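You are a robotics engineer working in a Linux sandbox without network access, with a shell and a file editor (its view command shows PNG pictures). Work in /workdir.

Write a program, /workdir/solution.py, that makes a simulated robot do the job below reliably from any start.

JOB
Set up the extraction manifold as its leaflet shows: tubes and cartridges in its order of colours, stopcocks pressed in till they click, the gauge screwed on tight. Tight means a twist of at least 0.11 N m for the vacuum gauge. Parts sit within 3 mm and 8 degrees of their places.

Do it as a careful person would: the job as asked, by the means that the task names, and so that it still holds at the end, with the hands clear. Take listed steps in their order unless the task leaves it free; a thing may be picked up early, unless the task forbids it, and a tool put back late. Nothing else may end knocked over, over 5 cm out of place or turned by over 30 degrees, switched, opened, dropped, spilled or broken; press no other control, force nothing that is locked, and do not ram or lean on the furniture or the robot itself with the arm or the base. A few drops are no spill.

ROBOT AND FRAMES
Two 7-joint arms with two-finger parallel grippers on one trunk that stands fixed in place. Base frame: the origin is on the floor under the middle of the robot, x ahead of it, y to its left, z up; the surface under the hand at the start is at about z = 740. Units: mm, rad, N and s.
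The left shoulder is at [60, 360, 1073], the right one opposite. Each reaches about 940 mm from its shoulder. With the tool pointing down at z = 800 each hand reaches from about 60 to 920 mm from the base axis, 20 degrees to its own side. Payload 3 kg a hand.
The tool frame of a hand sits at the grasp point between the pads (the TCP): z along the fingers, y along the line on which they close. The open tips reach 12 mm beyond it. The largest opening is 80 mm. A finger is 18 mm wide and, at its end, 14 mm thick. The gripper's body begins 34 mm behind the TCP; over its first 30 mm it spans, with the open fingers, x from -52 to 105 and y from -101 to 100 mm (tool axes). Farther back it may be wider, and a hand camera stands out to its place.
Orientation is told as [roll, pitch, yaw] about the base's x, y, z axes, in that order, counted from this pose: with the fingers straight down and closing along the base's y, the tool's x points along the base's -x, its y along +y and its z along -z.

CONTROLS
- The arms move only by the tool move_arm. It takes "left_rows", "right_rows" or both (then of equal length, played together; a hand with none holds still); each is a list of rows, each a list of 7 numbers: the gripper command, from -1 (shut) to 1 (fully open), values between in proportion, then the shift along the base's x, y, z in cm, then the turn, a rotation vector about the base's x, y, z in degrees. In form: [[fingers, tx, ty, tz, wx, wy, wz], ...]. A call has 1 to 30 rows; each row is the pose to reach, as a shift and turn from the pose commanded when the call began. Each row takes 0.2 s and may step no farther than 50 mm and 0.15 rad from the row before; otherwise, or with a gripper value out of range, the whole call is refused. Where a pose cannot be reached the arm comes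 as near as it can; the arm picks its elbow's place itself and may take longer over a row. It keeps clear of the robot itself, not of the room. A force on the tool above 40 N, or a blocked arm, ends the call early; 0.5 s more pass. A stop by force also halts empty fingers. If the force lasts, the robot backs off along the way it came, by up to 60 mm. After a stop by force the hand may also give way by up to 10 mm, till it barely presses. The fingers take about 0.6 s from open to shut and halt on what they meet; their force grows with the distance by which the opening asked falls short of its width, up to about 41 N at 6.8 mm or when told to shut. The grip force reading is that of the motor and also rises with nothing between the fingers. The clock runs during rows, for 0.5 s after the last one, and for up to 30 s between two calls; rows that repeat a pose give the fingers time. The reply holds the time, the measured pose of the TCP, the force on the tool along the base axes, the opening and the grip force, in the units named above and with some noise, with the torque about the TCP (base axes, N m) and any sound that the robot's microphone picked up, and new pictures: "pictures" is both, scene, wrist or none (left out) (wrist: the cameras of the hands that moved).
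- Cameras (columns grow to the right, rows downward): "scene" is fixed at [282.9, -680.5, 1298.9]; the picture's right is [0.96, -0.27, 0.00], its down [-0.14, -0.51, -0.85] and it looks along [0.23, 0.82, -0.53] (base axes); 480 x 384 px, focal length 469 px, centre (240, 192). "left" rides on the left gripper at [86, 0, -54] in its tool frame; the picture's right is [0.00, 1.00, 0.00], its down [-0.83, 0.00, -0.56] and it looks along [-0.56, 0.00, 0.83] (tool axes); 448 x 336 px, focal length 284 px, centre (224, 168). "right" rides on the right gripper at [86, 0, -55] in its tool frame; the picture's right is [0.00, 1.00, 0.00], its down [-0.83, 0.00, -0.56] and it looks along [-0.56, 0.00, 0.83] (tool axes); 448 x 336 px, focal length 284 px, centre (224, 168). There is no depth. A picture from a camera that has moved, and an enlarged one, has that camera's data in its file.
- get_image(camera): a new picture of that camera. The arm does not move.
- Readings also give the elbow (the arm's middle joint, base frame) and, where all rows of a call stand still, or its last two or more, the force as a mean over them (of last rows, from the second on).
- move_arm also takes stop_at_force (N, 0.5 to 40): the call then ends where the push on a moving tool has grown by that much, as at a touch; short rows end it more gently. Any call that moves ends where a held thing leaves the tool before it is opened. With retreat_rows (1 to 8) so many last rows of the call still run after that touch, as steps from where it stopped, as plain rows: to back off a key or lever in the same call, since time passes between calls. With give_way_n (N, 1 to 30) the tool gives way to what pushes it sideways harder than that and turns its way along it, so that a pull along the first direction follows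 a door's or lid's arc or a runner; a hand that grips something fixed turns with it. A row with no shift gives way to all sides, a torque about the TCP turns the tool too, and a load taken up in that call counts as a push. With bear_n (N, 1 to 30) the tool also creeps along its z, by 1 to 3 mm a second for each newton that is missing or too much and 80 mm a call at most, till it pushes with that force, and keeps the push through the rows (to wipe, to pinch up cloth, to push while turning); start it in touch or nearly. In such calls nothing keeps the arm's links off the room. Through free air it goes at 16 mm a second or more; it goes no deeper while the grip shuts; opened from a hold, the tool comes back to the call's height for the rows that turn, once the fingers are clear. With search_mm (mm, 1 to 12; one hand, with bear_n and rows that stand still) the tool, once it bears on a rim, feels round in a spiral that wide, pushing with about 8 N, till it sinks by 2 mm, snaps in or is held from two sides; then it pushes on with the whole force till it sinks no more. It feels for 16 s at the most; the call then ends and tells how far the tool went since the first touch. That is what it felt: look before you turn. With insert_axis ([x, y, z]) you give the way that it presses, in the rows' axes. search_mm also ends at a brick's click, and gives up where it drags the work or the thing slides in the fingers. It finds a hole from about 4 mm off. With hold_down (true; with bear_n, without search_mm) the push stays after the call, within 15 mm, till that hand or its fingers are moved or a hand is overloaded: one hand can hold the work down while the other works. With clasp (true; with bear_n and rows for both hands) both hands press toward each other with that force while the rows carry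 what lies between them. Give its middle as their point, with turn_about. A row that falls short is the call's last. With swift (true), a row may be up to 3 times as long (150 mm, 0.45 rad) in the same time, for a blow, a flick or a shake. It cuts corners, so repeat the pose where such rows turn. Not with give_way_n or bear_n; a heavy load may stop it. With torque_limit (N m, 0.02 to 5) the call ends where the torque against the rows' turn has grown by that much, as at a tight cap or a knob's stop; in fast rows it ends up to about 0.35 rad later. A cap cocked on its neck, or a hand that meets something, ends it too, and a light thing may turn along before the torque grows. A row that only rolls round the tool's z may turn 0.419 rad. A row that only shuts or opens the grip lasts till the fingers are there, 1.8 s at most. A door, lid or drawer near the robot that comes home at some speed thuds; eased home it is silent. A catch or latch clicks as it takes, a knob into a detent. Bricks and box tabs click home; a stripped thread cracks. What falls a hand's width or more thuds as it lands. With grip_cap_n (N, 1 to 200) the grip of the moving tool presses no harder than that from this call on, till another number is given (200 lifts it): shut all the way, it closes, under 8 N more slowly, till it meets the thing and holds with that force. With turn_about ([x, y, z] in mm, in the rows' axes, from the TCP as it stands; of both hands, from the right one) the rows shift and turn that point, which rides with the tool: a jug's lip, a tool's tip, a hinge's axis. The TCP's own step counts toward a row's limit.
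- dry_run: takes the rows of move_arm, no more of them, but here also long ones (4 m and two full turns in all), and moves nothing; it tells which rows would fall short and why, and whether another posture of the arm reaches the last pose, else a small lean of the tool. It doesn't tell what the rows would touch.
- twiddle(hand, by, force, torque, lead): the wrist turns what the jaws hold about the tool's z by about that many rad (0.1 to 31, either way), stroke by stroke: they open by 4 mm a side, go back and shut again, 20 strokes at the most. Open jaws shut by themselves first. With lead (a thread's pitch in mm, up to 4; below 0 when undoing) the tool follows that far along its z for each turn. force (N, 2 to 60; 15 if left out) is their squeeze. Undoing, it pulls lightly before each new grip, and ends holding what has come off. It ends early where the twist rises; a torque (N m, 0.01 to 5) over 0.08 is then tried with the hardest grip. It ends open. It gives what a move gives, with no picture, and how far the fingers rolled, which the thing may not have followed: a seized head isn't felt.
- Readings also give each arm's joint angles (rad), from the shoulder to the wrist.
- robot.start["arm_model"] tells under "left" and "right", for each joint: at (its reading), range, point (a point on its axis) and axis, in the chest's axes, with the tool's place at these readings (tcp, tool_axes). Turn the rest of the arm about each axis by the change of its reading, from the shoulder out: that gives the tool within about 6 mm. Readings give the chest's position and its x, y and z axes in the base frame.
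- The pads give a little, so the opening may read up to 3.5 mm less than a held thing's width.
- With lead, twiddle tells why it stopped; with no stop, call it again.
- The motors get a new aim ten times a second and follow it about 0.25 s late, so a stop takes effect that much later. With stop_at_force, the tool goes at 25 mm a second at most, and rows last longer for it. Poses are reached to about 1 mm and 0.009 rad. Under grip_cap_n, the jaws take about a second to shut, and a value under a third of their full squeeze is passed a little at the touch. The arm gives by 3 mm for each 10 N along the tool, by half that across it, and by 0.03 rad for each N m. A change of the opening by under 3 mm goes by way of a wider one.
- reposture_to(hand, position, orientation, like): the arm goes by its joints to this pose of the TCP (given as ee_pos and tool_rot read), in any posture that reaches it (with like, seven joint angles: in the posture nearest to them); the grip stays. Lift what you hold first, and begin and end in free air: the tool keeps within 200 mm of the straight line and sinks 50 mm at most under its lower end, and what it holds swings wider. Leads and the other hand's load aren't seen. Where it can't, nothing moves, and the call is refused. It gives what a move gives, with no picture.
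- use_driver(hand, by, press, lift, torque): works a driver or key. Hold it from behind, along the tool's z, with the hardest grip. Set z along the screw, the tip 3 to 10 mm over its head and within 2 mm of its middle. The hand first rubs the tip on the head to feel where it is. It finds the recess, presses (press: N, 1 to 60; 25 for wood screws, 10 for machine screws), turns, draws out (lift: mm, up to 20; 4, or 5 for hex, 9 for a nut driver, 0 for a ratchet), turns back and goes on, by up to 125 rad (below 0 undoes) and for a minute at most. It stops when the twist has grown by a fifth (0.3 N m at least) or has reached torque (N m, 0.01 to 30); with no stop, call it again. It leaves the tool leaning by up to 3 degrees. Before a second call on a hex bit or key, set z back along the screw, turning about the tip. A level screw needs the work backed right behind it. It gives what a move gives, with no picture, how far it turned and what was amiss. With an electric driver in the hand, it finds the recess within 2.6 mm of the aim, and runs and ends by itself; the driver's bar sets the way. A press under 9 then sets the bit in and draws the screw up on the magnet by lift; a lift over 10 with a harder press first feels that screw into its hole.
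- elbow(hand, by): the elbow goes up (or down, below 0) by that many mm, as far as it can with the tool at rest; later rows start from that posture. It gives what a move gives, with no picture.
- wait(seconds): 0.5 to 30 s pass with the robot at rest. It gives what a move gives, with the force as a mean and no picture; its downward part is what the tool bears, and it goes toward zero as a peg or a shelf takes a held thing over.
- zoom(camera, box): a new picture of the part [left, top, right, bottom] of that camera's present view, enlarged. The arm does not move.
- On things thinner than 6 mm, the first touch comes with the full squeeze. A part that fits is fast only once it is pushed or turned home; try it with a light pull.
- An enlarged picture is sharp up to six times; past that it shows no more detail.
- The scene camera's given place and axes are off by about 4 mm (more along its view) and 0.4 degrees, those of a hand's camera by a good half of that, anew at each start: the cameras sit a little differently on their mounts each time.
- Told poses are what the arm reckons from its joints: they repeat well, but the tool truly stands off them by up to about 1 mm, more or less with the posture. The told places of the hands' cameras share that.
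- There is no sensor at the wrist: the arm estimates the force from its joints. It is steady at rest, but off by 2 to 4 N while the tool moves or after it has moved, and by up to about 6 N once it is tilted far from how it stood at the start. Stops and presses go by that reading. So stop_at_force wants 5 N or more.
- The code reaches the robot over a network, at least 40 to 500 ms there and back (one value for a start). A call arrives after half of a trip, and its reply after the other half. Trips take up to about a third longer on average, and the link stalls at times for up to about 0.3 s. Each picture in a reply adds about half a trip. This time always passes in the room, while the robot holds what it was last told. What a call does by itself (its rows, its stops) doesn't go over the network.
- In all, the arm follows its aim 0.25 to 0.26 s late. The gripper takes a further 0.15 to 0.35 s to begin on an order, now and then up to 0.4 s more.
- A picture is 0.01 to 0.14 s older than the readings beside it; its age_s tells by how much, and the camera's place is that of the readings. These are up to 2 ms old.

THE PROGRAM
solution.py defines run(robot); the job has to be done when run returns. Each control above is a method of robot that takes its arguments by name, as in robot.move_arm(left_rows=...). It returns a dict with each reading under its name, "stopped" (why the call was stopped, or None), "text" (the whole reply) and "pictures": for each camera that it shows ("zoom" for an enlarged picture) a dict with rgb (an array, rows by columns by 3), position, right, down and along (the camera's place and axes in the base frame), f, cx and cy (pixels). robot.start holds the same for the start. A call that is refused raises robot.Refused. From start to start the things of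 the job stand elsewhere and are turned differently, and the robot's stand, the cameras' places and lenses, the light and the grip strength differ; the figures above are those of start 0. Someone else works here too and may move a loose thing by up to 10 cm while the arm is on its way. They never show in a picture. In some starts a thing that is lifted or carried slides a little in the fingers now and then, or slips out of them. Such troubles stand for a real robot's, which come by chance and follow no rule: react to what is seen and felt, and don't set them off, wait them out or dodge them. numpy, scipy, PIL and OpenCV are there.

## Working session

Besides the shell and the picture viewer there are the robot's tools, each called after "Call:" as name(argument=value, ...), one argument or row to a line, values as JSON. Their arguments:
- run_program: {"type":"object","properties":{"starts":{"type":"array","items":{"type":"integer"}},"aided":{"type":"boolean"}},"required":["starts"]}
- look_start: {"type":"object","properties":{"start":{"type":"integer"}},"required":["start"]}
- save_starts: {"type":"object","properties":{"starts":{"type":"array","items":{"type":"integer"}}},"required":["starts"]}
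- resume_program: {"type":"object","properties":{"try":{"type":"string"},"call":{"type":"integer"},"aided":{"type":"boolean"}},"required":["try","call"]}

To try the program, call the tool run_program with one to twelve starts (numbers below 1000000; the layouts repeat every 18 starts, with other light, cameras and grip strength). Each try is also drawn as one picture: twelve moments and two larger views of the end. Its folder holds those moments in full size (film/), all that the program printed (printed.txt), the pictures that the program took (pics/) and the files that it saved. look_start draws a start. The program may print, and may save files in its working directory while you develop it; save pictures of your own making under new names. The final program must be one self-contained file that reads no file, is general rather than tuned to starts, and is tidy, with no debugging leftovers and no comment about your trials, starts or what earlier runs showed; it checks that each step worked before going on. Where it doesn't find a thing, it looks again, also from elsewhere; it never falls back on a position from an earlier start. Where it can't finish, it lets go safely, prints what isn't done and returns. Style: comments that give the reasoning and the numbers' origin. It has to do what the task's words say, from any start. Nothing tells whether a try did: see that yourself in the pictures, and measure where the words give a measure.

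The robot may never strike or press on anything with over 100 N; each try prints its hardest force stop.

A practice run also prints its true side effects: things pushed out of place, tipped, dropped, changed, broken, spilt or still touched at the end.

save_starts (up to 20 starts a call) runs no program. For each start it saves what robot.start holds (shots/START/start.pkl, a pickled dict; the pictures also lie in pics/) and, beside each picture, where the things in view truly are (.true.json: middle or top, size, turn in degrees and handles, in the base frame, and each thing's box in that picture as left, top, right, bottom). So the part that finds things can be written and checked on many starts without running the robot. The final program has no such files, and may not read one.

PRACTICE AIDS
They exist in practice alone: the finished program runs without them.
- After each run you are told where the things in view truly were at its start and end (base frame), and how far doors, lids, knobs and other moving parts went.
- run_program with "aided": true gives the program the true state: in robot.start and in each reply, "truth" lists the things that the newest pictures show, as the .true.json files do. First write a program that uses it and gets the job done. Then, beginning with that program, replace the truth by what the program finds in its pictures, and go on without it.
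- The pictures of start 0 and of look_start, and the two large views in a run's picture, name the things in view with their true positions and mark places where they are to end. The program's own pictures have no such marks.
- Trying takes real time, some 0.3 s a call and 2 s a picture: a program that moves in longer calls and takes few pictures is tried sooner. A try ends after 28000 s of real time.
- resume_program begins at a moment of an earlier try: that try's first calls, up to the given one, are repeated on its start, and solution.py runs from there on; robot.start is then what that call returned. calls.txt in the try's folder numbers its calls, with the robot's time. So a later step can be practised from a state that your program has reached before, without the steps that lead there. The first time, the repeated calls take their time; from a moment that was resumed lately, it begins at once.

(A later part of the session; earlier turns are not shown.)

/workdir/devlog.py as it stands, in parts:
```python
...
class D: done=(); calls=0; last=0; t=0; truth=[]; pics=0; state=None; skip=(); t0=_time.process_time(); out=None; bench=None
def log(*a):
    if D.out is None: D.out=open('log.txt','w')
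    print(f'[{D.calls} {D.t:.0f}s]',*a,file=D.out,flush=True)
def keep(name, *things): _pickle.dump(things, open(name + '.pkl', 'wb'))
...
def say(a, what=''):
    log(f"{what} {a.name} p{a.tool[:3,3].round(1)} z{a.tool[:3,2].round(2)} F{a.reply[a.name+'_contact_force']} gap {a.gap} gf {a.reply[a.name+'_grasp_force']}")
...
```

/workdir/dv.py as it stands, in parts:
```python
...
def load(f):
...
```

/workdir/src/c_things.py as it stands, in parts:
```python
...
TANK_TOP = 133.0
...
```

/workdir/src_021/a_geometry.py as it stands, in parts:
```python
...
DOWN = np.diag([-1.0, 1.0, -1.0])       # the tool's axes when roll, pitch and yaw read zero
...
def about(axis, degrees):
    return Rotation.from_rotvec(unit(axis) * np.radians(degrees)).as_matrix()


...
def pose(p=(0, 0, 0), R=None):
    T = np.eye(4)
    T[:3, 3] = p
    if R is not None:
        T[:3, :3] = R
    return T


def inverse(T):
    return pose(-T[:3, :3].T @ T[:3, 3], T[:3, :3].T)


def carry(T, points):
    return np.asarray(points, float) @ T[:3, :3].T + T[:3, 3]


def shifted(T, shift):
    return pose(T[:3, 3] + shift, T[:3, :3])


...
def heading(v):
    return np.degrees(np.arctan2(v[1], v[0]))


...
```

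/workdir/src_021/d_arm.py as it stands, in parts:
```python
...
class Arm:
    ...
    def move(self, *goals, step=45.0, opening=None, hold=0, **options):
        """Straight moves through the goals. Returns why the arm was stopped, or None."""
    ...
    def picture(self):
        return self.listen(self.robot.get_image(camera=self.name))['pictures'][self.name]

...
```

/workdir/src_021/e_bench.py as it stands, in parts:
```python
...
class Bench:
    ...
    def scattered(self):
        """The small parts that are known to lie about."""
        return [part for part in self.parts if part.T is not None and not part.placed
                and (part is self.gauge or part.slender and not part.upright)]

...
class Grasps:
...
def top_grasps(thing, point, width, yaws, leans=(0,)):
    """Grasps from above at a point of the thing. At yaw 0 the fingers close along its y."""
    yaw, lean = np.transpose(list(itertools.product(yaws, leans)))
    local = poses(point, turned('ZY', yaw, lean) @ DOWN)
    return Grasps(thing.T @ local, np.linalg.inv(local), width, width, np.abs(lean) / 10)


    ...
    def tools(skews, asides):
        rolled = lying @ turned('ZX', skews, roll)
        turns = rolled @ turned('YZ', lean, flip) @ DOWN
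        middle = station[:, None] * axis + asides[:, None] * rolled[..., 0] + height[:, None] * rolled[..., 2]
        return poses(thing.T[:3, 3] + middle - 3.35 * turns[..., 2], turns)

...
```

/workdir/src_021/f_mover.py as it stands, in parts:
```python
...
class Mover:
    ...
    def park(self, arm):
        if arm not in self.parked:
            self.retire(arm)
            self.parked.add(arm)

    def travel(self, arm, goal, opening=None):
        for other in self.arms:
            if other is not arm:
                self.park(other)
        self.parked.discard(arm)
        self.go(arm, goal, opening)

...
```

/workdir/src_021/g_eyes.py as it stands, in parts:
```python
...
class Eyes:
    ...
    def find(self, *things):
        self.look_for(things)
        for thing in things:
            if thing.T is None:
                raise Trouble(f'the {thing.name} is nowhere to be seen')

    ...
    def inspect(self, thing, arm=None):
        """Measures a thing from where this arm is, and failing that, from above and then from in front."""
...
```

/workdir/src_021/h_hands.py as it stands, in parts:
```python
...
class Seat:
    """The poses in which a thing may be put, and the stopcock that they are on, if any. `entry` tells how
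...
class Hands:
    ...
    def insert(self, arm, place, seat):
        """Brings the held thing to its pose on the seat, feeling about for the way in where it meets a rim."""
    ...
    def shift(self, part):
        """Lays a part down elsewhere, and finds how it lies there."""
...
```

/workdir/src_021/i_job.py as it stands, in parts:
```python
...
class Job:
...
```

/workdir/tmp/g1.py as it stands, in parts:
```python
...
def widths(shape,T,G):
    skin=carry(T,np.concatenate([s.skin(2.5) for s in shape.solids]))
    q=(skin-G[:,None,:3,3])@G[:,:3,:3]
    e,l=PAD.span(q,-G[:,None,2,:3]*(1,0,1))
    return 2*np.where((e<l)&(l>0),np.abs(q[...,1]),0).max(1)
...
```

```bash
cd /workdir; cat build.sh; cat devlog.py; ls runs | tail -20; cat ed.py
```

```text
#!/bin/bash
# build.sh: clean program. build.sh dev [state.pkl|-] ['extra python']: with logging, optionally resuming from a saved state
cd /workdir
cat src/*.py > solution.py
if [ -n "$1" ]; then
  cat devlog.py >> solution.py
  if [ -n "$2" ] && [ "$2" != "-" ]; then echo "D.state='$(base64 -w0 $2)'" >> solution.py; fi
  if [ -n "$3" ]; then if [ -f "$3" ]; then cat "$3" >> solution.py; else echo "$3" >> solution.py; fi; fi
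fi
python -c "import ast;ast.parse(open('solution.py').read())" && wc -l solution.py


# ---- development only ----
import pickle as _pickle, time as _time, base64 as _b64, traceback as _tb
np.set_printoptions(suppress=True, precision=2, linewidth=220)
class D: done=(); calls=0; last=0; t=0; truth=[]; pics=0; state=None; skip=(); t0=_time.process_time(); out=None; bench=None
def log(*a):
    if D.out is None: D.out=open('log.txt','w')
    print(f'[{D.calls} {D.t:.0f}s]',*a,file=D.out,flush=True)
def keep(name, *things): _pickle.dump(things, open(name + '.pkl', 'wb'))
def vdump(v): return dict(rgb=v.rgb, f=v.f, cx=v.centre[0], cy=v.centre[1], camera=v.camera, clear=v.clear)
def extra(r): return [l[:150] for l in r['text'].split('\n') if l and not l.startswith(('left', 'right', 'chest', 'time', 'picture', 'zoom'))]
def say(a, what=''):
    log(f"{what} {a.name} p{a.tool[:3,3].round(1)} z{a.tool[:3,2].round(2)} F{a.reply[a.name+'_contact_force']} gap {a.gap} gf {a.reply[a.name+'_grasp_force']}")
class Spy:
    def __init__(s,r): s.r=r; s.start=r.start; s.Refused=r.Refused
    def __getattr__(s,n):
        def f(*a,**k):
            r=getattr(s.r,n)(*a,**k); D.calls+=1
            if n!='zoom': D.last=D.calls
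            if n in('zoom','get_image'): D.pics+=1
            D.t=r.get('time',D.t); D.truth=r.get('truth') or D.truth
            if n not in('zoom','get_image') and extra(r): log('     !',n,extra(r))
            return r
        return f
_C={'stopcock':(5,0,8),'cartridge':(0,0,28),'tank':(0,-29,66),'lid':(0,0,21.5),'carrier':(0,0,56),'gauge':(0,0,16),'tube':(0,0,50)}
def vs(thing,T=None):
    T=thing.T if T is None else T
    if T is None: return 'None'
    c=carry(T,_C[thing.kind]); key={'tube':'collection'}.get(thing.kind,thing.kind); L=[t for t in D.truth if key in t['name']]
    s=f'at {c.round(0)} tilt {angle(T[:3,2],Z):.0f}'
    if L:
        t=min(L,key=lambda t:np.linalg.norm(t['centre']-c)); s+=f" ERR {(c-t['centre']).round(1)} ttilt {t['tilt']}"
        if thing.kind in('tank','lid','carrier'): s+=f" dyaw {wrapped(heading(T[:3,1])-t['yaw'],180):.1f}"
    return s
def wrap(cls,name):
    def deco(g):
        f=getattr(cls,name); setattr(cls,name,lambda self,*a,**k:g(f,self,*a,**k))
    return deco
_fit=fit; _shares=[]
def fit(*a,**k):
    T,q=_fit(*a,**k); _shares.append(round(q,2)); return T,q
def _views(tag,thing,views,T0):
    keep(f'v{D.calls:04d}_{tag}',thing.kind,thing.colour,T0,thing.T,[vdump(v) for v in views],[(a.white,a.tool,a.grip) for a in D.arms],[(s.T,s.half,s.round) for s in D.bench.room([thing]).solids])
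@wrap(Eyes,'measure')
def _(f,self,thing,views):
    T0=thing.T; _shares.clear()
    if not thing.upright: return f(self,thing,views)
    r=f(self,thing,views); _views('measure',thing,views,T0)
    log(f'  measure {thing.name} {_shares} moved {(thing.T-T0)[:3,3].round(1)} {np.degrees(rotvec(thing.T[:3,:3]@T0[:3,:3].T)).round(0)}',vs(thing)); return r
@wrap(Eyes,'locate')
def _(f,self,thing,view,point):
    _shares.clear(); r=f(self,thing,view,point); _views('locate',thing,[view],pose(point)); log(f'  locate {thing.name} {_shares[1::2]} {r} p {point.round(0)}',vs(thing)); return r
@wrap(Eyes,'measure_grip')
def _(f,self,arm,socket=None):
    th=arm.load; T0=th.T; S0=socket and socket.T; _shares.clear(); look=arm.look; V=[]
    arm.look=lambda *a:(V.append(look(*a)),V[-1])[1]
    f(self,arm,socket); del arm.look; _views('grip',th,V,T0); R=arm.tool[:3,:3].T
    log(f'  grip {th.name} {_shares} slid {(R@(carry(th.T,th.core)-carry(T0,th.core))).round(1)} {np.degrees(R@rotvec(th.T[:3,:3]@T0[:3,:3].T)).round(0)}',vs(th),f'socket {(socket.T-S0)[:3,3].round(1)} '+vs(socket) if socket else '')
@wrap(Hands,'plan')
def _(f,self,thing,grasps,seat=None,arm=None,room=None):
    p=f(self,thing,grasps,seat,arm,room)
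    if arm and p.arm: g=p.grasp; log(f'  grasp {thing.name} {arm.name} cost {p.cost:.1f} toolz {g.tools[0][:3,2].round(2)} w {g.widths[0]:.0f} axis {g.grips[0][:3,2].round(2)} at {g.grips[0][:3,3].round(1)}')
    return p
@wrap(Hands,'pick')
def _(f,self,thing,*a):
    log('PICK',thing.name); r=f(self,thing,*a); say(r[0],'  holds'); return r
@wrap(Hands,'lower')
def _(f,self,arm,place,force,step):
    th=arm.load; r=f(self,arm,place,force,step); say(arm,f'  lower {th.name} off {(th.T-place)[:3,3].round(1)}'); return r
@wrap(Hands,'shift')
def _(f,self,part):
    log('SHIFT',part.name); return f(self,part)
@wrap(Arm,'swing')
def _(f,self,*a):
    log('  swing',self.name); return f(self,*a)
@wrap(Hands,'recover')
def _(f,self):
    s=_tb.format_exc().strip(); log('TROUBLE',s.split('\n')[-1] if 'Trouble' in s.split('\n')[-1] else s); return f(self)
def _things(b): return [b.tray,b.leaflet,b.tank,*b.parts]
@wrap(Job,'attempt')
def _(f,self,step,*a):
    b=self.bench; name=step.__name__; key=(name,)+tuple(getattr(x,'colour',x) for x in a if not isinstance(x,(dict,list)))
    if name in D.skip or key in D.done: return None
    if name not in('move_tank','free'):
        keep(f'state{D.last:04d}',dict(things=[(t.T,t.last,t.placed) for t in _things(b)],order=b.order,home=b.home,seed=self.hands.seed,done=self.done,
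            arms=[(x.mount,x.white,x.opening,x in self.mover.parked,x.clicks) for x in self.mover.arms],calls=D.last))
    log('STEP',*key,f'state{D.last} cpu {_time.process_time()-D.t0:.0f} pics {D.pics}')
    f(self,step,*a)
    if name in('sink_carrier','stand_tube','close_lid'): self.done[key]=None
@wrap(Job,'clear_round_tank')
def _(f,self):
    if not self.bench.lid.placed and 'cleared' not in self.done: f(self); self.done['cleared']=None
@wrap(Job,'do')
def _(f,self):
    try: f(self)
    except Exception: log(_tb.format_exc()); raise
@wrap(Hands,'press')
def _(f,self,top):
    log('PRESS',top.round()); return f(self,top)
@wrap(Job,'review')
def _(f,self):
    log('REVIEW'); return f(self)
@wrap(Job,'__init__')
def _(f,self,robot):
    if D.state:
        r=robot.get_image(camera='left'); robot.start=dict(robot.start,pictures={'left':r['pictures']['left'],'right':robot.get_image(camera='right')['pictures']['right']})
    f(self,robot); self.done={}; D.bench=self.bench; D.arms=self.mover.arms
    if D.state:
        s=_pickle.loads(_b64.b64decode(D.state))[0]; b=self.bench
        for t,x in zip(_things(b),s['things']): t.T,t.last,t.placed=x
        b.order,b.home,self.hands.seed,self.done=s['order'],s['home'],s['seed'],s['done']; D.calls+=s['calls']; D.done=set(self.done)
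        for a,x in zip(self.mover.arms,s['arms']):
            a.mount,a.white,a.opening=x[:3]; a.clicks=x[4]
            if x[3]: self.mover.parked.add(a)
        self.eyes.survey=lambda:None
_run=run
def run(robot):
    try: _run(Spy(robot))
    except Exception: log(_tb.format_exc()); print(_tb.format_exc()[-700:])
    print(f'robot {D.t:.0f}s cpu {_time.process_time()-D.t0:.0f}s calls {D.calls} pics {D.pics}')
012_start2
013_start2
014_start2
015_start2
016_start2
017_start2
018_start2
019_start2
020_start0
020_start12
020_start15
020_start2
021_start13
021_start19
021_start21
021_start22
021_start24
021_start25
021_start34
021_start5
def sub(f,a,b,n=1):
    f='/workdir/src/'+[x for x in __import__('os').listdir('/workdir/src') if x.startswith(f)][0] if len(f)==1 else f
    s=open(f).read(); assert s.count(a)>=1,(f,a); assert n is None or s.count(a)==n,(f,a,s.count(a)); open(f,'w').write(s.replace(a,b))
def between(f,a,b,new):
    """replace from the start of a up to (not including) b; b=None: to the end"""
    f='/workdir/src/'+[x for x in __import__('os').listdir('/workdir/src') if x.startswith(f)][0] if len(f)==1 else f
    s=open(f).read(); assert s.count(a)==1,(f,a,s.count(a)); i=s.index(a); j=len(s) if b is None else s.index(b,i+len(a)); open(f,'w').write(s[:i]+new+s[j:])
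```

```bash
cd /workdir && cat sim.py; cat tmp/simall.sh; cat lg.sh; ls runs/021* | head -30
```

```text
"""Kinematic dry run of the job's planning with perfect sight. usage: sim.py layouts... (>=100: random layout)"""
import sys; sys.path.insert(0,'/workdir')
from dev import *
import traceback
class Rob(FakeRobot):
    class Refused(Exception): pass
    def twiddle(s,**k): return None
S=type('S',(),{})
def move(self,*goals,step=45.,opening=None,hold=0,**o):
    if opening is not None: self.opening=min(opening,80); self.gap=self.opening if opening>0 else S.shut
    last=self.tool; room=S.b.room([self.load]) if 'stop_at_force' not in o else None
    for g in goals:
        S.t+=.2*(int(max(np.linalg.norm((g-last)[:3,3])/step,np.linalg.norm(rotvec(g[:3,:3]@last[:3,:3].T))/.135))+1); last=g
        j,m=self.solve([g],self.joints)
        if m[0]<0: j,m=self.solve([g]); S.notes.append(f'IK!{sys._getframe(1).f_code.co_name}{g[:3,3].round()}{g[:3,2].round(1)}' if m[0]<0 else 'ik')
        self.joints=j[0]
    S.t+=.8+.2*hold; self.tool=goals[-1]
    if self.load: self.load.T=self.tool@self.grip
Arm.move=move
def swing(self,g,j): self.tool,self.joints=g,j; S.notes.append('swing'); S.t+=3
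Arm.swing=swing
_glide=Mover.glide
def glide(s,a,g,o=None):
    T=a.tool; r=_glide(s,a,g,o)
    if not r: S.notes.append(f'noroute{a.name[0]}{T[:3,3].round()}{T[:3,2].round(1)}->{g[:3,3].round()}{g[:3,2].round(1)}')
    return r
Mover.glide=glide
pass; Arm.look=lambda s,p=None:None; Hands.lower=(lambda f:lambda s,a,p,force,step:None if force==20 else f(s,a,p,force,step))(Hands.lower)
_note=Arm.note
def note(s,r):
    if r is None: s.reply={'stopped':'rose to the torque'}
    else: _note(s,r)
Arm.note=note
Eyes.survey=lambda s:None; Eyes.measure=lambda s,t,v:True; Eyes.measure_grip=lambda s,a,b=None:None; Job.unclicked=lambda s:0
def locate(s,part,v,p):
    yaw=heading(part.T[:3,2]); c=list(s.bench.lying_poses(part,p))
    part.T=min(c,key=lambda T:np.linalg.norm(T[:3,:3]-part.T[:3,:3])); return True
Eyes.locate=locate
_plan=Hands.plan
def plan(s,thing,grasps,seat=None,arm=None,room=None):
    p=_plan(s,thing,grasps,seat,arm,room)
    if arm and p.arm:
        S.shut=p.grasp.shut[0]; stand=thing.slender and not thing.upright and seat
        if thing.kind in('tank','gauge') or p.cost>3 or (thing.slender and not thing.upright): S.notes.append(f"{'~' if seat is None else ''}{thing.kind[0] if thing.slender else thing.kind[:4]}{arm.name[0].upper()}{p.cost:.0f}")
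    return p
Hands.plan=plan
def scatter(b,rnd):
    P=b.stopcocks+b.cartridges
    for p in P+[b.gauge]: p.T=None
    while True:
        q=carry(b.tray.T,(rnd.uniform(-225,-60),rnd.uniform(-350,200),0)); q[2]=b.ground(q); b.gauge.T=pose(q)
        if b.level(b.gauge.points()) and min(s.distance(b.gauge.points()).min() for s in b.room([b.gauge]).solids)>5: break
    for p in P:
        while True:
            q=carry(b.tray.T,(rnd.uniform(-235,150),rnd.uniform(-470,110),0)); q[2]=b.ground(q)
            c=list(b.lying_poses(p,q)); p.T=c[rnd.integers(len(c))]
            if min(s.distance(p.points()).min() for s in b.room([p]).solids)>3: break
for i in map(int,sys.argv[1:]):
    b,A,s=fake(i%18); t0=time.time(); job=Job(Rob(s['start'])); S.notes=[]; S.t=0
    if i>=100: scatter(b,np.random.default_rng(i))
    for x in (job,job.mover,job.eyes,job.hands): x.bench=b
    S.b=b; b.order=list(COLOURS); b.home=b.tank.T
    try: job.do(); job.withdraw(); r='ok'
    except Trouble as e: r='FAIL '+str(e)+' '+str([(p.name,(p.middle-b.tray.T[:3,3])[:2].round(),round(heading(p.T[:3,2]))) for p in b.scattered()])
    except Exception: r=traceback.format_exc()
    print(i,b.tray.T[:2,3].round(),r,f'cpu {time.time()-t0:.0f} t {S.t:.0f}',*S.notes,flush=True)
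cd /workdir; export OMP_NUM_THREADS=1
python sim.py 5 4 16 1 3 6 7 8 > tmp/simA.txt 2>&1 &
python sim.py 9 10 11 14 17 12 15 2 > tmp/simB.txt 2>&1 &
#!/bin/bash
# lg.sh run start from to : log lines between call numbers
awk -v a=$3 -v b=$4 '{ if (match($0,/^\[[0-9]+/)) n=substr($0,2,RLENGTH-1)+0; if(n>=a&&n<=b) print }' /workdir/runs/$1_start$2/log.txt | sed -E 's/ +/ /g; s/! move_arm \["?.?stopped in row ([0-9]+) \((left|right) hand\): the force on the tool changed by as much as was asked[^]]*(, .heard[^]]*)?\]/touch \1\3/; s/; the commanded pose is now the measured one//; s/\[ /[/g; s/ \]/]/g; s/<run_path>.Trouble: //; s/np.float64//g' | cut -c1-${5:-220}
runs/021_start13:
calls.txt
film
film.png
log.txt
pics
printed.txt
solution.py
state0025.pkl
state0046.pkl
state0094.pkl
v0004_measure.pkl
v0014_locate.pkl
v0015_locate.pkl
v0016_locate.pkl
v0017_locate.pkl
v0018_locate.pkl
v0019_locate.pkl
v0022_locate.pkl
v0023_locate.pkl
v0026_locate.pkl
v0028_measure.pkl
v0031_measure.pkl
v0037_grip.pkl
v0040_grip.pkl
v0047_measure.pkl
v0050_measure.pkl
v0056_grip.pkl
v0058_grip.pkl
v0062_grip.pkl
```

```bash
cd /workdir && grep -n "STEP\|TROUBLE" runs/021_start5/log.txt | cut -c1-200 | head -30; ls runs/021_start5/state*; cat runs/021_start5/printed.txt | head -20; sed -n '/STEP move_tank/,/STEP free/p' runs/021_start5/log.txt | cut -c1-220 | head -30
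```

```text
13:[24 56s] STEP sink_carrier state22 cpu 30 pics 16
24:[45 108s] STEP stand_tube red 69.0 state44 cpu 32 pics 21
33:[64 147s] STEP stand_tube yellow 29.0 state63 cpu 34 pics 25
42:[81 178s] STEP stand_tube green -29.0 state80 cpu 36 pics 29
51:[98 210s] STEP stand_tube blue -69.0 state97 cpu 38 pics 33
60:[115 240s] STEP move_tank state114 cpu 53 pics 37
68:[135 300s] TROUBLE <run_path>.Trouble: the tank is not where it should be
74:[154 348s] TROUBLE <run_path>.Trouble: the right hand cannot get where it should
76:[176 408s] TROUBLE <run_path>.Trouble: the tank is nowhere to be seen
77:[198 468s] TROUBLE <run_path>.Trouble: the tank is nowhere to be seen
78:[220 528s] TROUBLE <run_path>.Trouble: the tank is nowhere to be seen
runs/021_start5/state0022.pkl
runs/021_start5/state0044.pkl
runs/021_start5/state0063.pkl
runs/021_start5/state0080.pkl
runs/021_start5/state0097.pkl
Trouble: the tank is not where it should be.
Trouble: the right hand cannot get where it should.
Then the tank slipped out of the fingers.
Trouble: the tank is nowhere to be seen.
Trouble: the tank is nowhere to be seen.
Trouble: the tank is nowhere to be seen.
Stopping: it went wrong 5 times over.
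Not done: lid, stopcock, stopcock, stopcock, stopcock, red cartridge, yellow cartridge, green cartridge, blue cartridge, gauge, tightening the gauge.
robot 538s cpu 83s calls 223 pics 66
[115 240s] STEP move_tank state114 cpu 53 pics 37
[115 240s] PICK tank
[117 256s]   measure tank [0.25] moved [-0.3  2.  -0.8] [-0.  0.  0.] at [500. 130. 810.] tilt 0 ERR [-0.3  1.1 -1.5] ttilt 0 dyaw 0.3
[117 256s]   grasp tank right cost 5.8 toolz [-0.    0.14 -0.99] w 18 axis [-0.14  0.   -0.99] at [ 16.4 -40.5 116.9]
[122 265s]   holds right p[459.2 158.6 888.4] z[-0.01  0.14 -0.99] F[-0.3, -1.4, -18.4] gap 11.8 gf 22.7
[124 270s]   lower tank off [-7.1  5.7 17.3] right p[315.8 390.5 874.7] z[ 0.07  0.15 -0.99] F[-15.9, 0.0, 15.0] gap 12.2 gf 22.7
[131 287s]   measure tank [0.08] moved [0. 0. 0.] [0. 0. 0.] at [363. 357. 812.] tilt 0 ERR [23.1 -3.6 -2.2] ttilt 3 dyaw -1.5
[135 300s]   measure tank [0.08] moved [0. 0. 0.] [0. 0. 0.] at [363. 357. 812.] tilt 0 ERR [23.1 -3.6 -2.2] ttilt 3 dyaw -1.5
[135 300s] TROUBLE <run_path>.Trouble: the tank is not where it should be
[140 311s]   measure tank [0.41] moved [-9.   2.4 -3.5] [1. 4. 1.] at [340. 362. 808.] tilt 4 ERR [ 0.2  0.8 -6.1] ttilt 3 dyaw 0.2
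[140 311s] PICK tank
[144 323s]   measure tank [0.35] moved [1.4 8.6 0.2] [-4. -0. -1.] at [341. 375. 810.] tilt 5 ERR [ 0.6 14.1 -3.9] ttilt 3 dyaw -1.3
[144 323s]   grasp tank right cost 9.5 toolz [-0.06  0.08 -0.99] w 18 axis [-0.14  0.   -0.99] at [ 16.4 -40.5 116.9]
[149 333s]   holds right p[303.6 407.6 885.4] z[-0.08  0.09 -0.99] F[-0.2, 0.0, -17.2] gap 10.9 gf 23.5
[154 348s] TROUBLE <run_path>.Trouble: the right hand cannot get where it should
[155 350s]      ! move_arm ['stopped in row 3 (right hand): the held thing left the tool; the commanded pose is now the measured one']
[176 408s] TROUBLE <run_path>.Trouble: the tank is nowhere to be seen
[198 468s] TROUBLE <run_path>.Trouble: the tank is nowhere to be seen
[220 528s] TROUBLE <run_path>.Trouble: the tank is nowhere to be seen
[221 531s] Traceback (most recent call last):
  File "solution.py", line 2040, in _
    try: f(self)
         ~^^^^^^
  File "solution.py", line 1670, in do
    self.clear_round_tank()
    ~~~~~~~~~~~~~~~~~~~~~^^
  File "solution.py", line 1982, in <lambda>
    f=getattr(cls,name); setattr(cls,name,lambda self,*a,**k:g(f,self,*a,**k))
                                                             ~^^^^^^^^^^^^^^^
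  File "solution.py", line 2037, in _
```

```bash
cd /workdir
cat > x22.py <<'E'

def _do(self):
    b=self.bench; robot=self.robot
    tube=next(t for t in b.tubes if t.colour=='blue'); tube.placed=True; tube.T=b.tank.T@pose((0,-69,14.6))
    for a in self.mover.arms: self.mover.parked.discard(a); self.mover.park(a)
    out=[]
    for a in self.mover.arms:
        for z in (770,950):
            for r in (450,600,750,850):
                for yaw in (0,90):
                    P=[pose((60+r*np.cos(t),a.side*(360-r*np.sin(t)),z),about(Z,-a.side*(np.degrees(t)-yaw))@DOWN) for t in np.radians(np.arange(0,91,5))]
                    if a.side<0 and yaw: continue
                    try: rep=robot.dry_run(**{a.name+'_rows':a.rows(P)}); txt=rep['text']; keys=list(rep)
                    except Exception as e: txt='EXC '+str(e); keys=None
                    out.append((a.name,z,r,yaw,txt))
    log('keys',keys); keep('dry',out)
    tank=b.tank; riders={p:inverse(tank.T)@p.T for p in b.parts if p.placed}
    def truth():
        return [(t['name'],np.round(t['centre'],1).tolist(),t['yaw'],t['tilt']) for t in D.truth if any(k in t['name'] for k in('tank','carrier'))]
    def drag(x,y,lift=9):
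        place=b.home@pose((x,y,0)); lead=1 if (place-tank.T)[:3,3]@tank.T[:3,0]>0 else -1
        for p in riders: p.T=None
        plan=self.hands.plan(tank,top_grasps(tank,(40.5*lead,0,118),8,(90,270),(0,-8,8)),Seat(place,TANK_TOP)); arm=plan.arm; tool=plan.grasp.tools[0]
        log('DRAG',x,y,lead,arm.name,plan.cost,truth())
        self.mover.travel(arm,shifted(tool,40*Z),plan.grasp.widths[0]); arm.move(tool,step=4,stop_at_force=9); arm.move(tool,opening=0,hold=3,grip_cap_n=200); say(arm,'shut')
        grip=inverse(arm.tool)@tank.T; T0=arm.tool
        arm.move(shifted(T0,lift*Z),step=3,hold=2); say(arm,'lifted')
        goal=shifted(place,lift*Z)@inverse(grip); mid=pose((goal[:3,3]+arm.tool[:3,3])/2,goal[:3,:3]); mid[2,3]=goal[2,3]
        log('cmd z',goal[2,3])
        def rows(P):
            return arm.rows(P)
        arm.move(goal,step=8,hold=2); say(arm,'dragged'); arm.picture(); log(truth(),arm.reply[arm.name+'_moment'])
        arm.move(shifted(place,0*Z)@inverse(grip),step=3,hold=2); say(arm,'down')
        arm.move(arm.tool,opening=arm.gap+7,hold=2); say(arm,'open'); arm.move(shifted(arm.tool,20*Z),step=10); arm.move(shifted(arm.tool,40*Z))
        tank.T=place
        try: self.eyes.inspect(tank)
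        except Trouble as e: log(e); self.eyes.find(tank)
        log('aim',carry(place,(0,-29,66)).round(1),truth())
    log([(p.name,carry(inverse(b.home),p.middle).round()) for p in b.scattered()],carry(inverse(b.home),b.lid.middle))
    for x,y in DRAGS: drag(x,y)
Job.do=_do
DRAGS=[]
E
python - <<'E'
import sys; sys.path.insert(0,'/workdir')
from dev import *
import pickle
s=pickle.load(open('runs/021_start5/state0097.pkl','rb'))[0]
b=Bench()
for t,x in zip([b.tray,b.leaflet,b.tank,*b.parts],s['things']): t.T,t.last,t.placed=x
print(b.tank.T[:3,3])
for p in b.scattered()+[b.lid]: print(p.name,carry(inverse(b.tank.T),p.middle).round(), round(heading(p.T[:3,2])), round(heading(p.T[:3,0])))
E
```

```text
[499.85 156.89 745.23]
stopcock [-180. -254.    8.] 68 -22
stopcock [  31. -180.    8.] -79 -169
stopcock [ -93. -399.    1.] -108 162
stopcock [-96.  -3.   8.] -86 -176
red cartridge [-180. -371.    7.] 102 139
yellow cartridge [  89. -380.    3.] -169 -160
green cartridge [-153.   74.   11.] -54 -113
blue cartridge [-120. -151.   10.] -9 1
gauge [-189.  -51.    2.] 0 0
lid [ 37. 231.   1.] 70 0
```

```bash
cd /workdir && python - <<'E'
s=open('x22.py').read()
s=s.replace("    for x,y in DRAGS: drag(x,y)","    self.hands.shift(min(b.stopcocks,key=lambda p:np.linalg.norm(carry(inverse(b.home),p.middle)-(-96,-3,8))))\n    log([(p.name,carry(inverse(b.home),p.middle).round()) for p in b.scattered()])\n    for x,y in DRAGS: drag(x,y)")
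s=s.replace("DRAGS=[]","DRAGS=[(-70,0),(0,0),(-30,45),(0,0),(-5,50),(0,0)]")
open('x22.py','w').write(s)
E
./build.sh dev runs/021_start5/state0097.pkl x22.py; sed -n 108,118p runs/021_start5/calls.txt | cut -c1-150
```

```text
2111 solution.py
108 225.4 s zoom
109 227.1 s move_arm
110 232.5 s move_arm
111 235.5 s move_arm
112 237.3 s move_arm
113 238.9 s move_arm
114 239.8 s move_arm
115 240.1 s zoom
116 256.4 s move_arm
117 256.6 s zoom
118 259.1 s move_arm
```

Call:
resume_program(
  try="021_start5",
  call=114,
  aided=true,
)

```text
start 5: the program ran to its end; ended at 560 s after 146 calls; force stops 0; side effects: none; picture: runs/022_start5/film.png
truly, at the start (base frame, mm): tube carrier middle [410.0, 388.0, 802.0], turned -90.0 degrees; manifold lid middle [535.0, 388.0, 767.0], turned -90.0 degrees; collection tube middle [560.0, -124.0, 796.0], turned -90.0 degrees; extraction cartridge middle [321.0, -226.0, 753.0], turned -174.0 degrees; collection tube middle [560.0, -40.0, 796.0], turned -90.0 degrees; extraction cartridge middle [599.0, -222.0, 749.0], turned 105.0 degrees; collection tube middle [560.0, -166.0, 796.0], turned -90.0 degrees; extraction cartridge middle [342.0, 241.0, 755.0], turned 35.0 degrees; collection tube middle [560.0, -82.0, 796.0], turned -90.0 degrees; extraction cartridge middle [368.0, 6.0, 755.0], turned 81.0 degrees; stopcock middle [403.0, -238.0, 746.0], turned -18.0 degrees; stopcock middle [401.0, 160.0, 752.0], turned 5.0 degrees; stopcock middle [322.0, -105.0, 752.0], turned 158.0 degrees; vacuum gauge middle [310.0, 106.0, 762.0], turned -122.0 degrees; manifold tank middle [500.0, 129.0, 812.0], turned -90.0 degrees; manifold kit tray middle [455.0, 150.0, 758.0], turned -90.0 degrees
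truly, at the end (base frame, mm): tube carrier middle [526.0, 156.0, 813.0], turned 90.0 degrees; manifold lid middle [535.0, 402.0, 767.0], turned -92.0 degrees; collection tube middle [526.0, 225.0, 811.0], turned -101.0 degrees; extraction cartridge middle [321.0, -226.0, 753.0], turned -174.0 degrees; collection tube middle [527.0, 185.0, 811.0], turned -115.0 degrees; extraction cartridge middle [599.0, -222.0, 749.0], turned 105.0 degrees; collection tube middle [526.0, 127.0, 811.0], turned -99.0 degrees; extraction cartridge middle [337.0, 240.0, 755.0], turned 29.0 degrees; collection tube middle [526.0, 87.0, 811.0], turned -93.0 degrees; extraction cartridge middle [368.0, 7.0, 755.0], turned 81.0 degrees; stopcock middle [524.0, -21.0, 752.0], turned 12.0 degrees; stopcock middle [403.0, -238.0, 746.0], turned -18.0 degrees; stopcock middle [589.0, 558.0, 746.0], turned -146.0 degrees; stopcock middle [322.0, -105.0, 752.0], turned 158.0 degrees; vacuum gauge middle [310.0, 106.0, 762.0], turned -122.0 degrees
Not done: lid, stopcock, stopcock, stopcock, stopcock, red cartridge, yellow cartridge, green cartridge, blue cartridge, gauge, tightening the gauge.
robot 560s cpu 27s calls 243 pics 24
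```

```bash
cd /workdir && cut -c1-260 runs/022_start5/log.txt | sed -E 's/ +/ /g; s/np.float64//g' | head -120; python - <<'E'
import pickle
o=pickle.load(open('runs/022_start5/dry.pkl','rb'))[0]
for x in o[:3]: print(x)
E
```

```text
[102 247s] ! dry_run ['every row is in reach']
[103 247s] ! dry_run ['every row is in reach']
[110 247s] ! dry_run ['every row is in reach']
[111 247s] ! dry_run ['every row is in reach']
[118 247s] ! dry_run ['every row is in reach']
[122 247s] ! dry_run ['every row is in reach']
[125 247s] keys ['stopped', 'text', 'right hand would fall short', 'truth', 'pictures']
[125 247s] [('stopcock', array([-180., -254., 8.])), ('stopcock', array([ 30., -178., 8.])), ('stopcock', array([ -92., -398., 1.])), ('stopcock', array([-97., -2., 7.])), ('red cartridge', array([-180., -370., 6.])), ('yellow cartridge', array
[125 247s] SHIFT stopcock
[125 247s] PICK stopcock
[128 266s] locate stopcock [0.39, 0.21] True p [404. 154. 753.] at [400. 160. 752.] tilt 91 ERR [-1. -0.2 0.5] ttilt 90
[128 266s] grasp stopcock left cost 19.8 toolz [ 0.15 0.05 -0.99] w 44 axis [-0.99 0. 0.15] at [16.9 -0. 5.4]
[134 286s] holds left p[404.9 159.5 807.4] z[ 0.15 0.04 -0.99] F[1.2, 2.7, 1.3] gap 33.6 gf 23.0
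[137 298s] lower stopcock off [0.1 0.3 0.6] left p[584.9 555.6 757.2] z[-0.11 -0.11 -0.99] F[0.2, 0.0, 1.2] gap 33.3 gf 23.0
[142 308s] locate stopcock [0.44, 0.18] True p [583. 558. 749.] at [589. 557. 746.] tilt 90 ERR [ 0.2 -1.4 -0.4] ttilt 90
[142 308s] [('stopcock', array([-180., -254., 8.])), ('stopcock', array([ 30., -178., 8.])), ('stopcock', array([ -92., -398., 1.])), ('stopcock', array([ 78., 403., 2.])), ('red cartridge', array([-180., -370., 6.])), ('yellow cartridge', array
[142 308s] DRAG -70 0 -1 right 2.594597865686403 [('tube carrier', [499.0, 156.0, 813.0], 90.0, 0), ('manifold tank', [500.0, 129.0, 812.0], -90.0, 0)]
[147 325s] shut right p[460. 157.6 863.5] z[ 0. -0. -1.] F[2.3, 1.8, 1.1] gap 8.0 gf 22.8
[148 327s] lifted right p[459.7 156.5 866. ] z[-0.02 -0.01 -1. ] F[0.9, 0.2, -16.1] gap 8.0 gf 23.2
[148 327s] cmd z 873.2536293119825
[149 330s] dragged right p[391.2 157.6 879.7] z[ 0.01 0. -1. ] F[-1.7, 0.4, -18.2] gap 11.8 gf 22.9
[150 330s] [('tube carrier', [420.0, 156.0, 821.0], 90.0, 12), ('manifold tank', [420.0, 129.0, 820.0], -90.0, 12)] [0.08, 0.47, -0.05]
[151 333s] down right p[392.1 160.2 877.3] z[ 0.02 0.01 -1. ] F[-1.5, 3.7, 8.8] gap 11.8 gf 23.2
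[152 336s] open right p[390.3 161.9 881. ] z[ 0.01 0. -1. ] F[-5.3, -0.5, 1.7] gap 19.8 gf 2.6
[156 343s] measure tank [0.12] moved [0. 0. 0.] [0. 0. 0.] at [431. 127. 812.] tilt 0 ERR [24.2 -4.2 -0. ] ttilt 0 dyaw 1.5
[158 347s] measure tank [0.09] moved [0. 0. 0.] [0. 0. 0.] at [431. 127. 812.] tilt 0 ERR [24.2 -4.2 -0. ] ttilt 0 dyaw 1.5
[158 347s] the tank is not where it should be
[160 351s] measure tank [0.44] moved [ 2.2 -3.8 -0.5] [ 0. 0. -1.] at [407. 130. 812.] tilt 0 ERR [ 0.3 -0.8 -0.2] ttilt 0 dyaw 0.4
[160 351s] aim [431.2 126.8 812. ] [('tube carrier', [408.0, 158.0, 813.0], 89.0, 0), ('manifold tank', [407.0, 131.0, 812.0], -92.0, 0)]
[160 351s] DRAG 0 0 1 right 2.5435832136902614 [('tube carrier', [408.0, 158.0, 813.0], 89.0, 0), ('manifold tank', [407.0, 131.0, 812.0], -92.0, 0)]
[163 360s] shut right p[448.1 158.7 863.2] z[ 0. 0. -1.] F[-3.9, 0.5, -0.3] gap 8.0 gf 22.9
[164 362s] lifted right p[449.3 157.7 866.7] z[ 0. -0. -1.] F[-1.3, -1.3, -17.5] gap 8.6 gf 22.5
[164 362s] cmd z 872.4498175249422
[165 366s] dragged right p[542. 156.2 877.8] z[-0.01 0. -1. ] F[-0.8, -0.3, -16.9] gap 11.8 gf 22.9
[166 366s] [('tube carrier', [512.0, 155.0, 819.0], 90.0, 11), ('manifold tank', [512.0, 128.0, 819.0], -91.0, 11)] [0.19, -0.49, -0.21]
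[167 368s] down right p[545.3 157.3 875.5] z[ 0.01 0.01 -1. ] F[7.5, 2.3, 2.2] gap 10.6 gf 23.5
[168 371s] open right p[548.2 158.3 879.1] z[ 0.02 0.02 -1. ] F[2.5, 0.9, -1.5] gap 18.6 gf 1.7
[172 378s] measure tank [0.1] moved [0. 0. 0.] [0. 0. 0.] at [501. 126. 812.] tilt 0 ERR [-23.8 -2.8 -0. ] ttilt 0 dyaw -0.5
[174 383s] measure tank [0.08] moved [0. 0. 0.] [0. 0. 0.] at [501. 126. 812.] tilt 0 ERR [-23.8 -2.8 -0. ] ttilt 0 dyaw -0.5
[174 383s] the tank is not where it should be
[176 388s] measure tank [0.42] moved [-2.4 -0.7 -0.5] [-0. 0. 0.] at [526. 129. 812.] tilt 0 ERR [ 0.9 -0.4 -0.2] ttilt 0 dyaw -0.1
[176 388s] aim [501.2 126.2 812. ] [('tube carrier', [526.0, 156.0, 813.0], 90.0, 0), ('manifold tank', [525.0, 129.0, 812.0], -90.0, 0)]
[176 388s] DRAG -30 45 -1 right 2.695445473975836 [('tube carrier', [526.0, 156.0, 813.0], 90.0, 0), ('manifold tank', [525.0, 129.0, 812.0], -90.0, 0)]
[180 400s] shut right p[485.5 157.7 863.3] z[-0. -0. -1.] F[-1.7, -2.0, -0.2] gap 8.0 gf 22.4
[181 402s] lifted right p[485.3 157.7 866.2] z[-0.01 -0. -1. ] F[0.1, -1.4, -16.6] gap 8.3 gf 22.7
[181 402s] cmd z 872.4788541688589
[182 405s] dragged right p[433.1 199.6 877.4] z[ 0.01 -0. -1. ] F[-0.1, -5.3, -8.9] gap 10.2 gf 23.3
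[183 405s] [('tube carrier', [471.0, 181.0, 813.0], 82.0, 0), ('manifold tank', [467.0, 154.0, 812.0], -98.0, 0)] [0.27, 0.02, -0.47]
[184 408s] down right p[433.1 199.8 877.3] z[ 0.01 0. -1. ] F[-2.0, -17.4, 18.8] gap 10.2 gf 23.1
[185 410s] open right p[433.2 199.9 877.4] z[ 0. 0. -1.] F[-1.1, 1.8, 0.7] gap 17.0 gf 0.1
[189 417s] measure tank [0.21] moved [0. 0. 0.] [0. 0. 0.] at [472. 171. 812.] tilt 0 ERR [ 4.6 16.5 -0.1] ttilt 0 dyaw 7.5
[194 438s] the right hand cannot get where it should
[194 438s] aim [471.6 171.5 811.9] [('tube carrier', [471.0, 182.0, 813.0], 82.0, 0), ('manifold tank', [467.0, 155.0, 812.0], -98.0, 0)]
[194 438s] DRAG 0 0 1 right 2.683727374047011 [('tube carrier', [471.0, 182.0, 813.0], 82.0, 0), ('manifold tank', [467.0, 155.0, 812.0], -98.0, 0)]
[200 459s] shut right p[513.5 200.2 863.7] z[-0. -0. -1.] F[3.8, 3.2, 1.3] gap 10.2 gf 23.0
[201 461s] lifted right p[510.4 200.5 865.9] z[-0. -0. -1.] F[-0.3, 4.1, -9.2] gap 9.6 gf 22.5
[201 461s] cmd z 872.7252498874557
[202 464s] dragged right p[545.1 153.9 878.1] z[ 0.01 -0. -1. ] F[-1.5, -1.1, -19.1] gap 8.3 gf 22.7
[203 464s] [('tube carrier', [507.0, 136.0, 823.0], 90.0, 6), ('manifold tank', [506.0, 109.0, 819.0], -91.0, 6)] [0.42, -0.57, -0.27]
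[204 466s] down right p[545.9 159.6 874. ] z[ 0.01 -0. -1. ] F[6.7, 5.9, -1.3] gap 8.0 gf 22.9
[205 469s] open right p[545.9 159.5 874. ] z[ 0.01 0. -1. ] F[-0.3, 1.0, -1.0] gap 15.0 gf 0.0
[209 476s] measure tank [0.35] moved [ 7.7 -9.8 -0.6] [0. 0. 0.] at [509. 116. 811.] tilt 0 ERR [ 0. 0.4 -0.6] ttilt 0 dyaw -0.2
[209 476s] aim [501.2 126.2 812. ] [('tube carrier', [509.0, 144.0, 813.0], 90.0, 0), ('manifold tank', [509.0, 116.0, 812.0], -90.0, 0)]
[209 476s] DRAG -5 50 -1 right 2.670728784188756 [('tube carrier', [509.0, 144.0, 813.0], 90.0, 0), ('manifold tank', [509.0, 116.0, 812.0], -90.0, 0)]
[212 486s] shut right p[469. 145.1 863.4] z[ 0. 0. -1.] F[1.2, 0.0, -0.9] gap 8.0 gf 23.1
[213 488s] lifted right p[468.2 145.2 865.9] z[-0.01 -0. -1. ] F[0.4, -0.2, -17.9] gap 8.3 gf 23.2
[213 488s] cmd z 872.9435585747785
[214 491s] dragged right p[457. 205.6 879.1] z[ 0.01 0. -1. ] F[0.1, -2.1, -18.8] gap 11.8 gf 23.4
[215 491s] [('tube carrier', [487.0, 205.0, 820.0], 90.0, 11), ('manifold tank', [487.0, 177.0, 820.0], -90.0, 11)] [0.14, 0.74, -0.09]
[216 494s] down right p[453.9 206.7 875.8] z[ 0.01 0. -1. ] F[-9.8, -7.3, 7.5] gap 11.2 gf 23.0
[217 496s] open right p[452.7 208.5 880.6] z[ 0.01 0.01 -1. ] F[-4.5, -0.5, 1.0] gap 19.2 gf 2.7
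[221 504s] measure tank [0.12] moved [0. 0. 0.] [0. 0. 0.] at [497. 176. 812.] tilt 0 ERR [22.6 -0.7 -0.1] ttilt 0 dyaw -0.5
[223 509s] measure tank [0.1] moved [0. 0. 0.] [0. 0. 0.] at [497. 176. 812.] tilt 0 ERR [22.6 -0.7 -0.1] ttilt 0 dyaw -0.5
[223 509s] the tank is not where it should be
[225 513s] measure tank [0.41] moved [ 1.2 2. -0.6] [-0. 0. -0.] at [474. 177. 812.] tilt 0 ERR [ 0.3 0. -0.4] ttilt 0 dyaw -0.5
[225 513s] aim [496.6 176.3 811.9] [('tube carrier', [473.0, 206.0, 813.0], 90.0, 0), ('manifold tank', [474.0, 177.0, 812.0], -90.0, 0)]
[225 513s] DRAG 0 0 1 right 2.702363812794563 [('tube carrier', [473.0, 206.0, 813.0], 90.0, 0), ('manifold tank', [474.0, 177.0, 812.0], -90.0, 0)]
[228 523s] shut right p[513.9 206.6 864.2] z[ 0. -0.01 -1. ] F[-2.1, 1.9, 0.5] gap 8.0 gf 23.0
[229 525s] lifted right p[515.1 205.3 866.7] z[ 0.02 -0.01 -1. ] F[-2.1, 1.6, -16.9] gap 8.0 gf 23.1
[229 525s] cmd z 873.5778198382009
[230 528s] dragged right p[541.2 156.4 879.2] z[-0.01 -0. -1. ] F[-0.7, 1.0, -17.7] gap 11.5 gf 23.0
[231 528s] [('tube carrier', [510.0, 155.0, 820.0], 90.0, 11), ('manifold tank', [511.0, 127.0, 820.0], -90.0, 11)] [0.11, -0.49, 0.14]
[232 531s] down right p[545.6 157.1 875.9] z[ 0. -0. -1.] F[5.2, 1.3, 1.4] gap 10.6 gf 22.9
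[233 533s] open right p[549.2 157.6 880.4] z[ 0.01 0. -1. ] F[2.3, 0.1, -0.9] gap 18.9 gf 1.7
[237 539s] measure tank [0.11] moved [0. 0. 0.] [0. 0. 0.] at [501. 126. 812.] tilt 0 ERR [-24.8 -0.8 -0. ] ttilt 0 dyaw -0.5
[239 544s] measure tank [0.08] moved [0. 0. 0.] [0. 0. 0.] at [501. 126. 812.] tilt 0 ERR [-24.8 -0.8 -0. ] ttilt 0 dyaw -0.5
[239 544s] the tank is not where it should be
[241 549s] measure tank [0.45] moved [ 1.4 2.5 -0.5] [-0. 0. 0.] at [526. 128. 812.] tilt 0 ERR [ 0.2 0.6 -0.3] ttilt 0 dyaw 0.0
[241 549s] aim [501.2 126.2 812. ] [('tube carrier', [526.0, 156.0, 813.0], 90.0, 0), ('manifold tank', [526.0, 127.0, 812.0], -90.0, 0)]
('left', 770, 450, 0, 'every row is in reach')
('left', 770, 450, 90, 'every row is in reach')
('left', 770, 600, 0, "left hand would fall short: row 17, 18, 19 (row 17: the arm would meet the robot's body; short by 26.0 mm and 0.052 rad; no clear posture reaches the last pose from here)")
```

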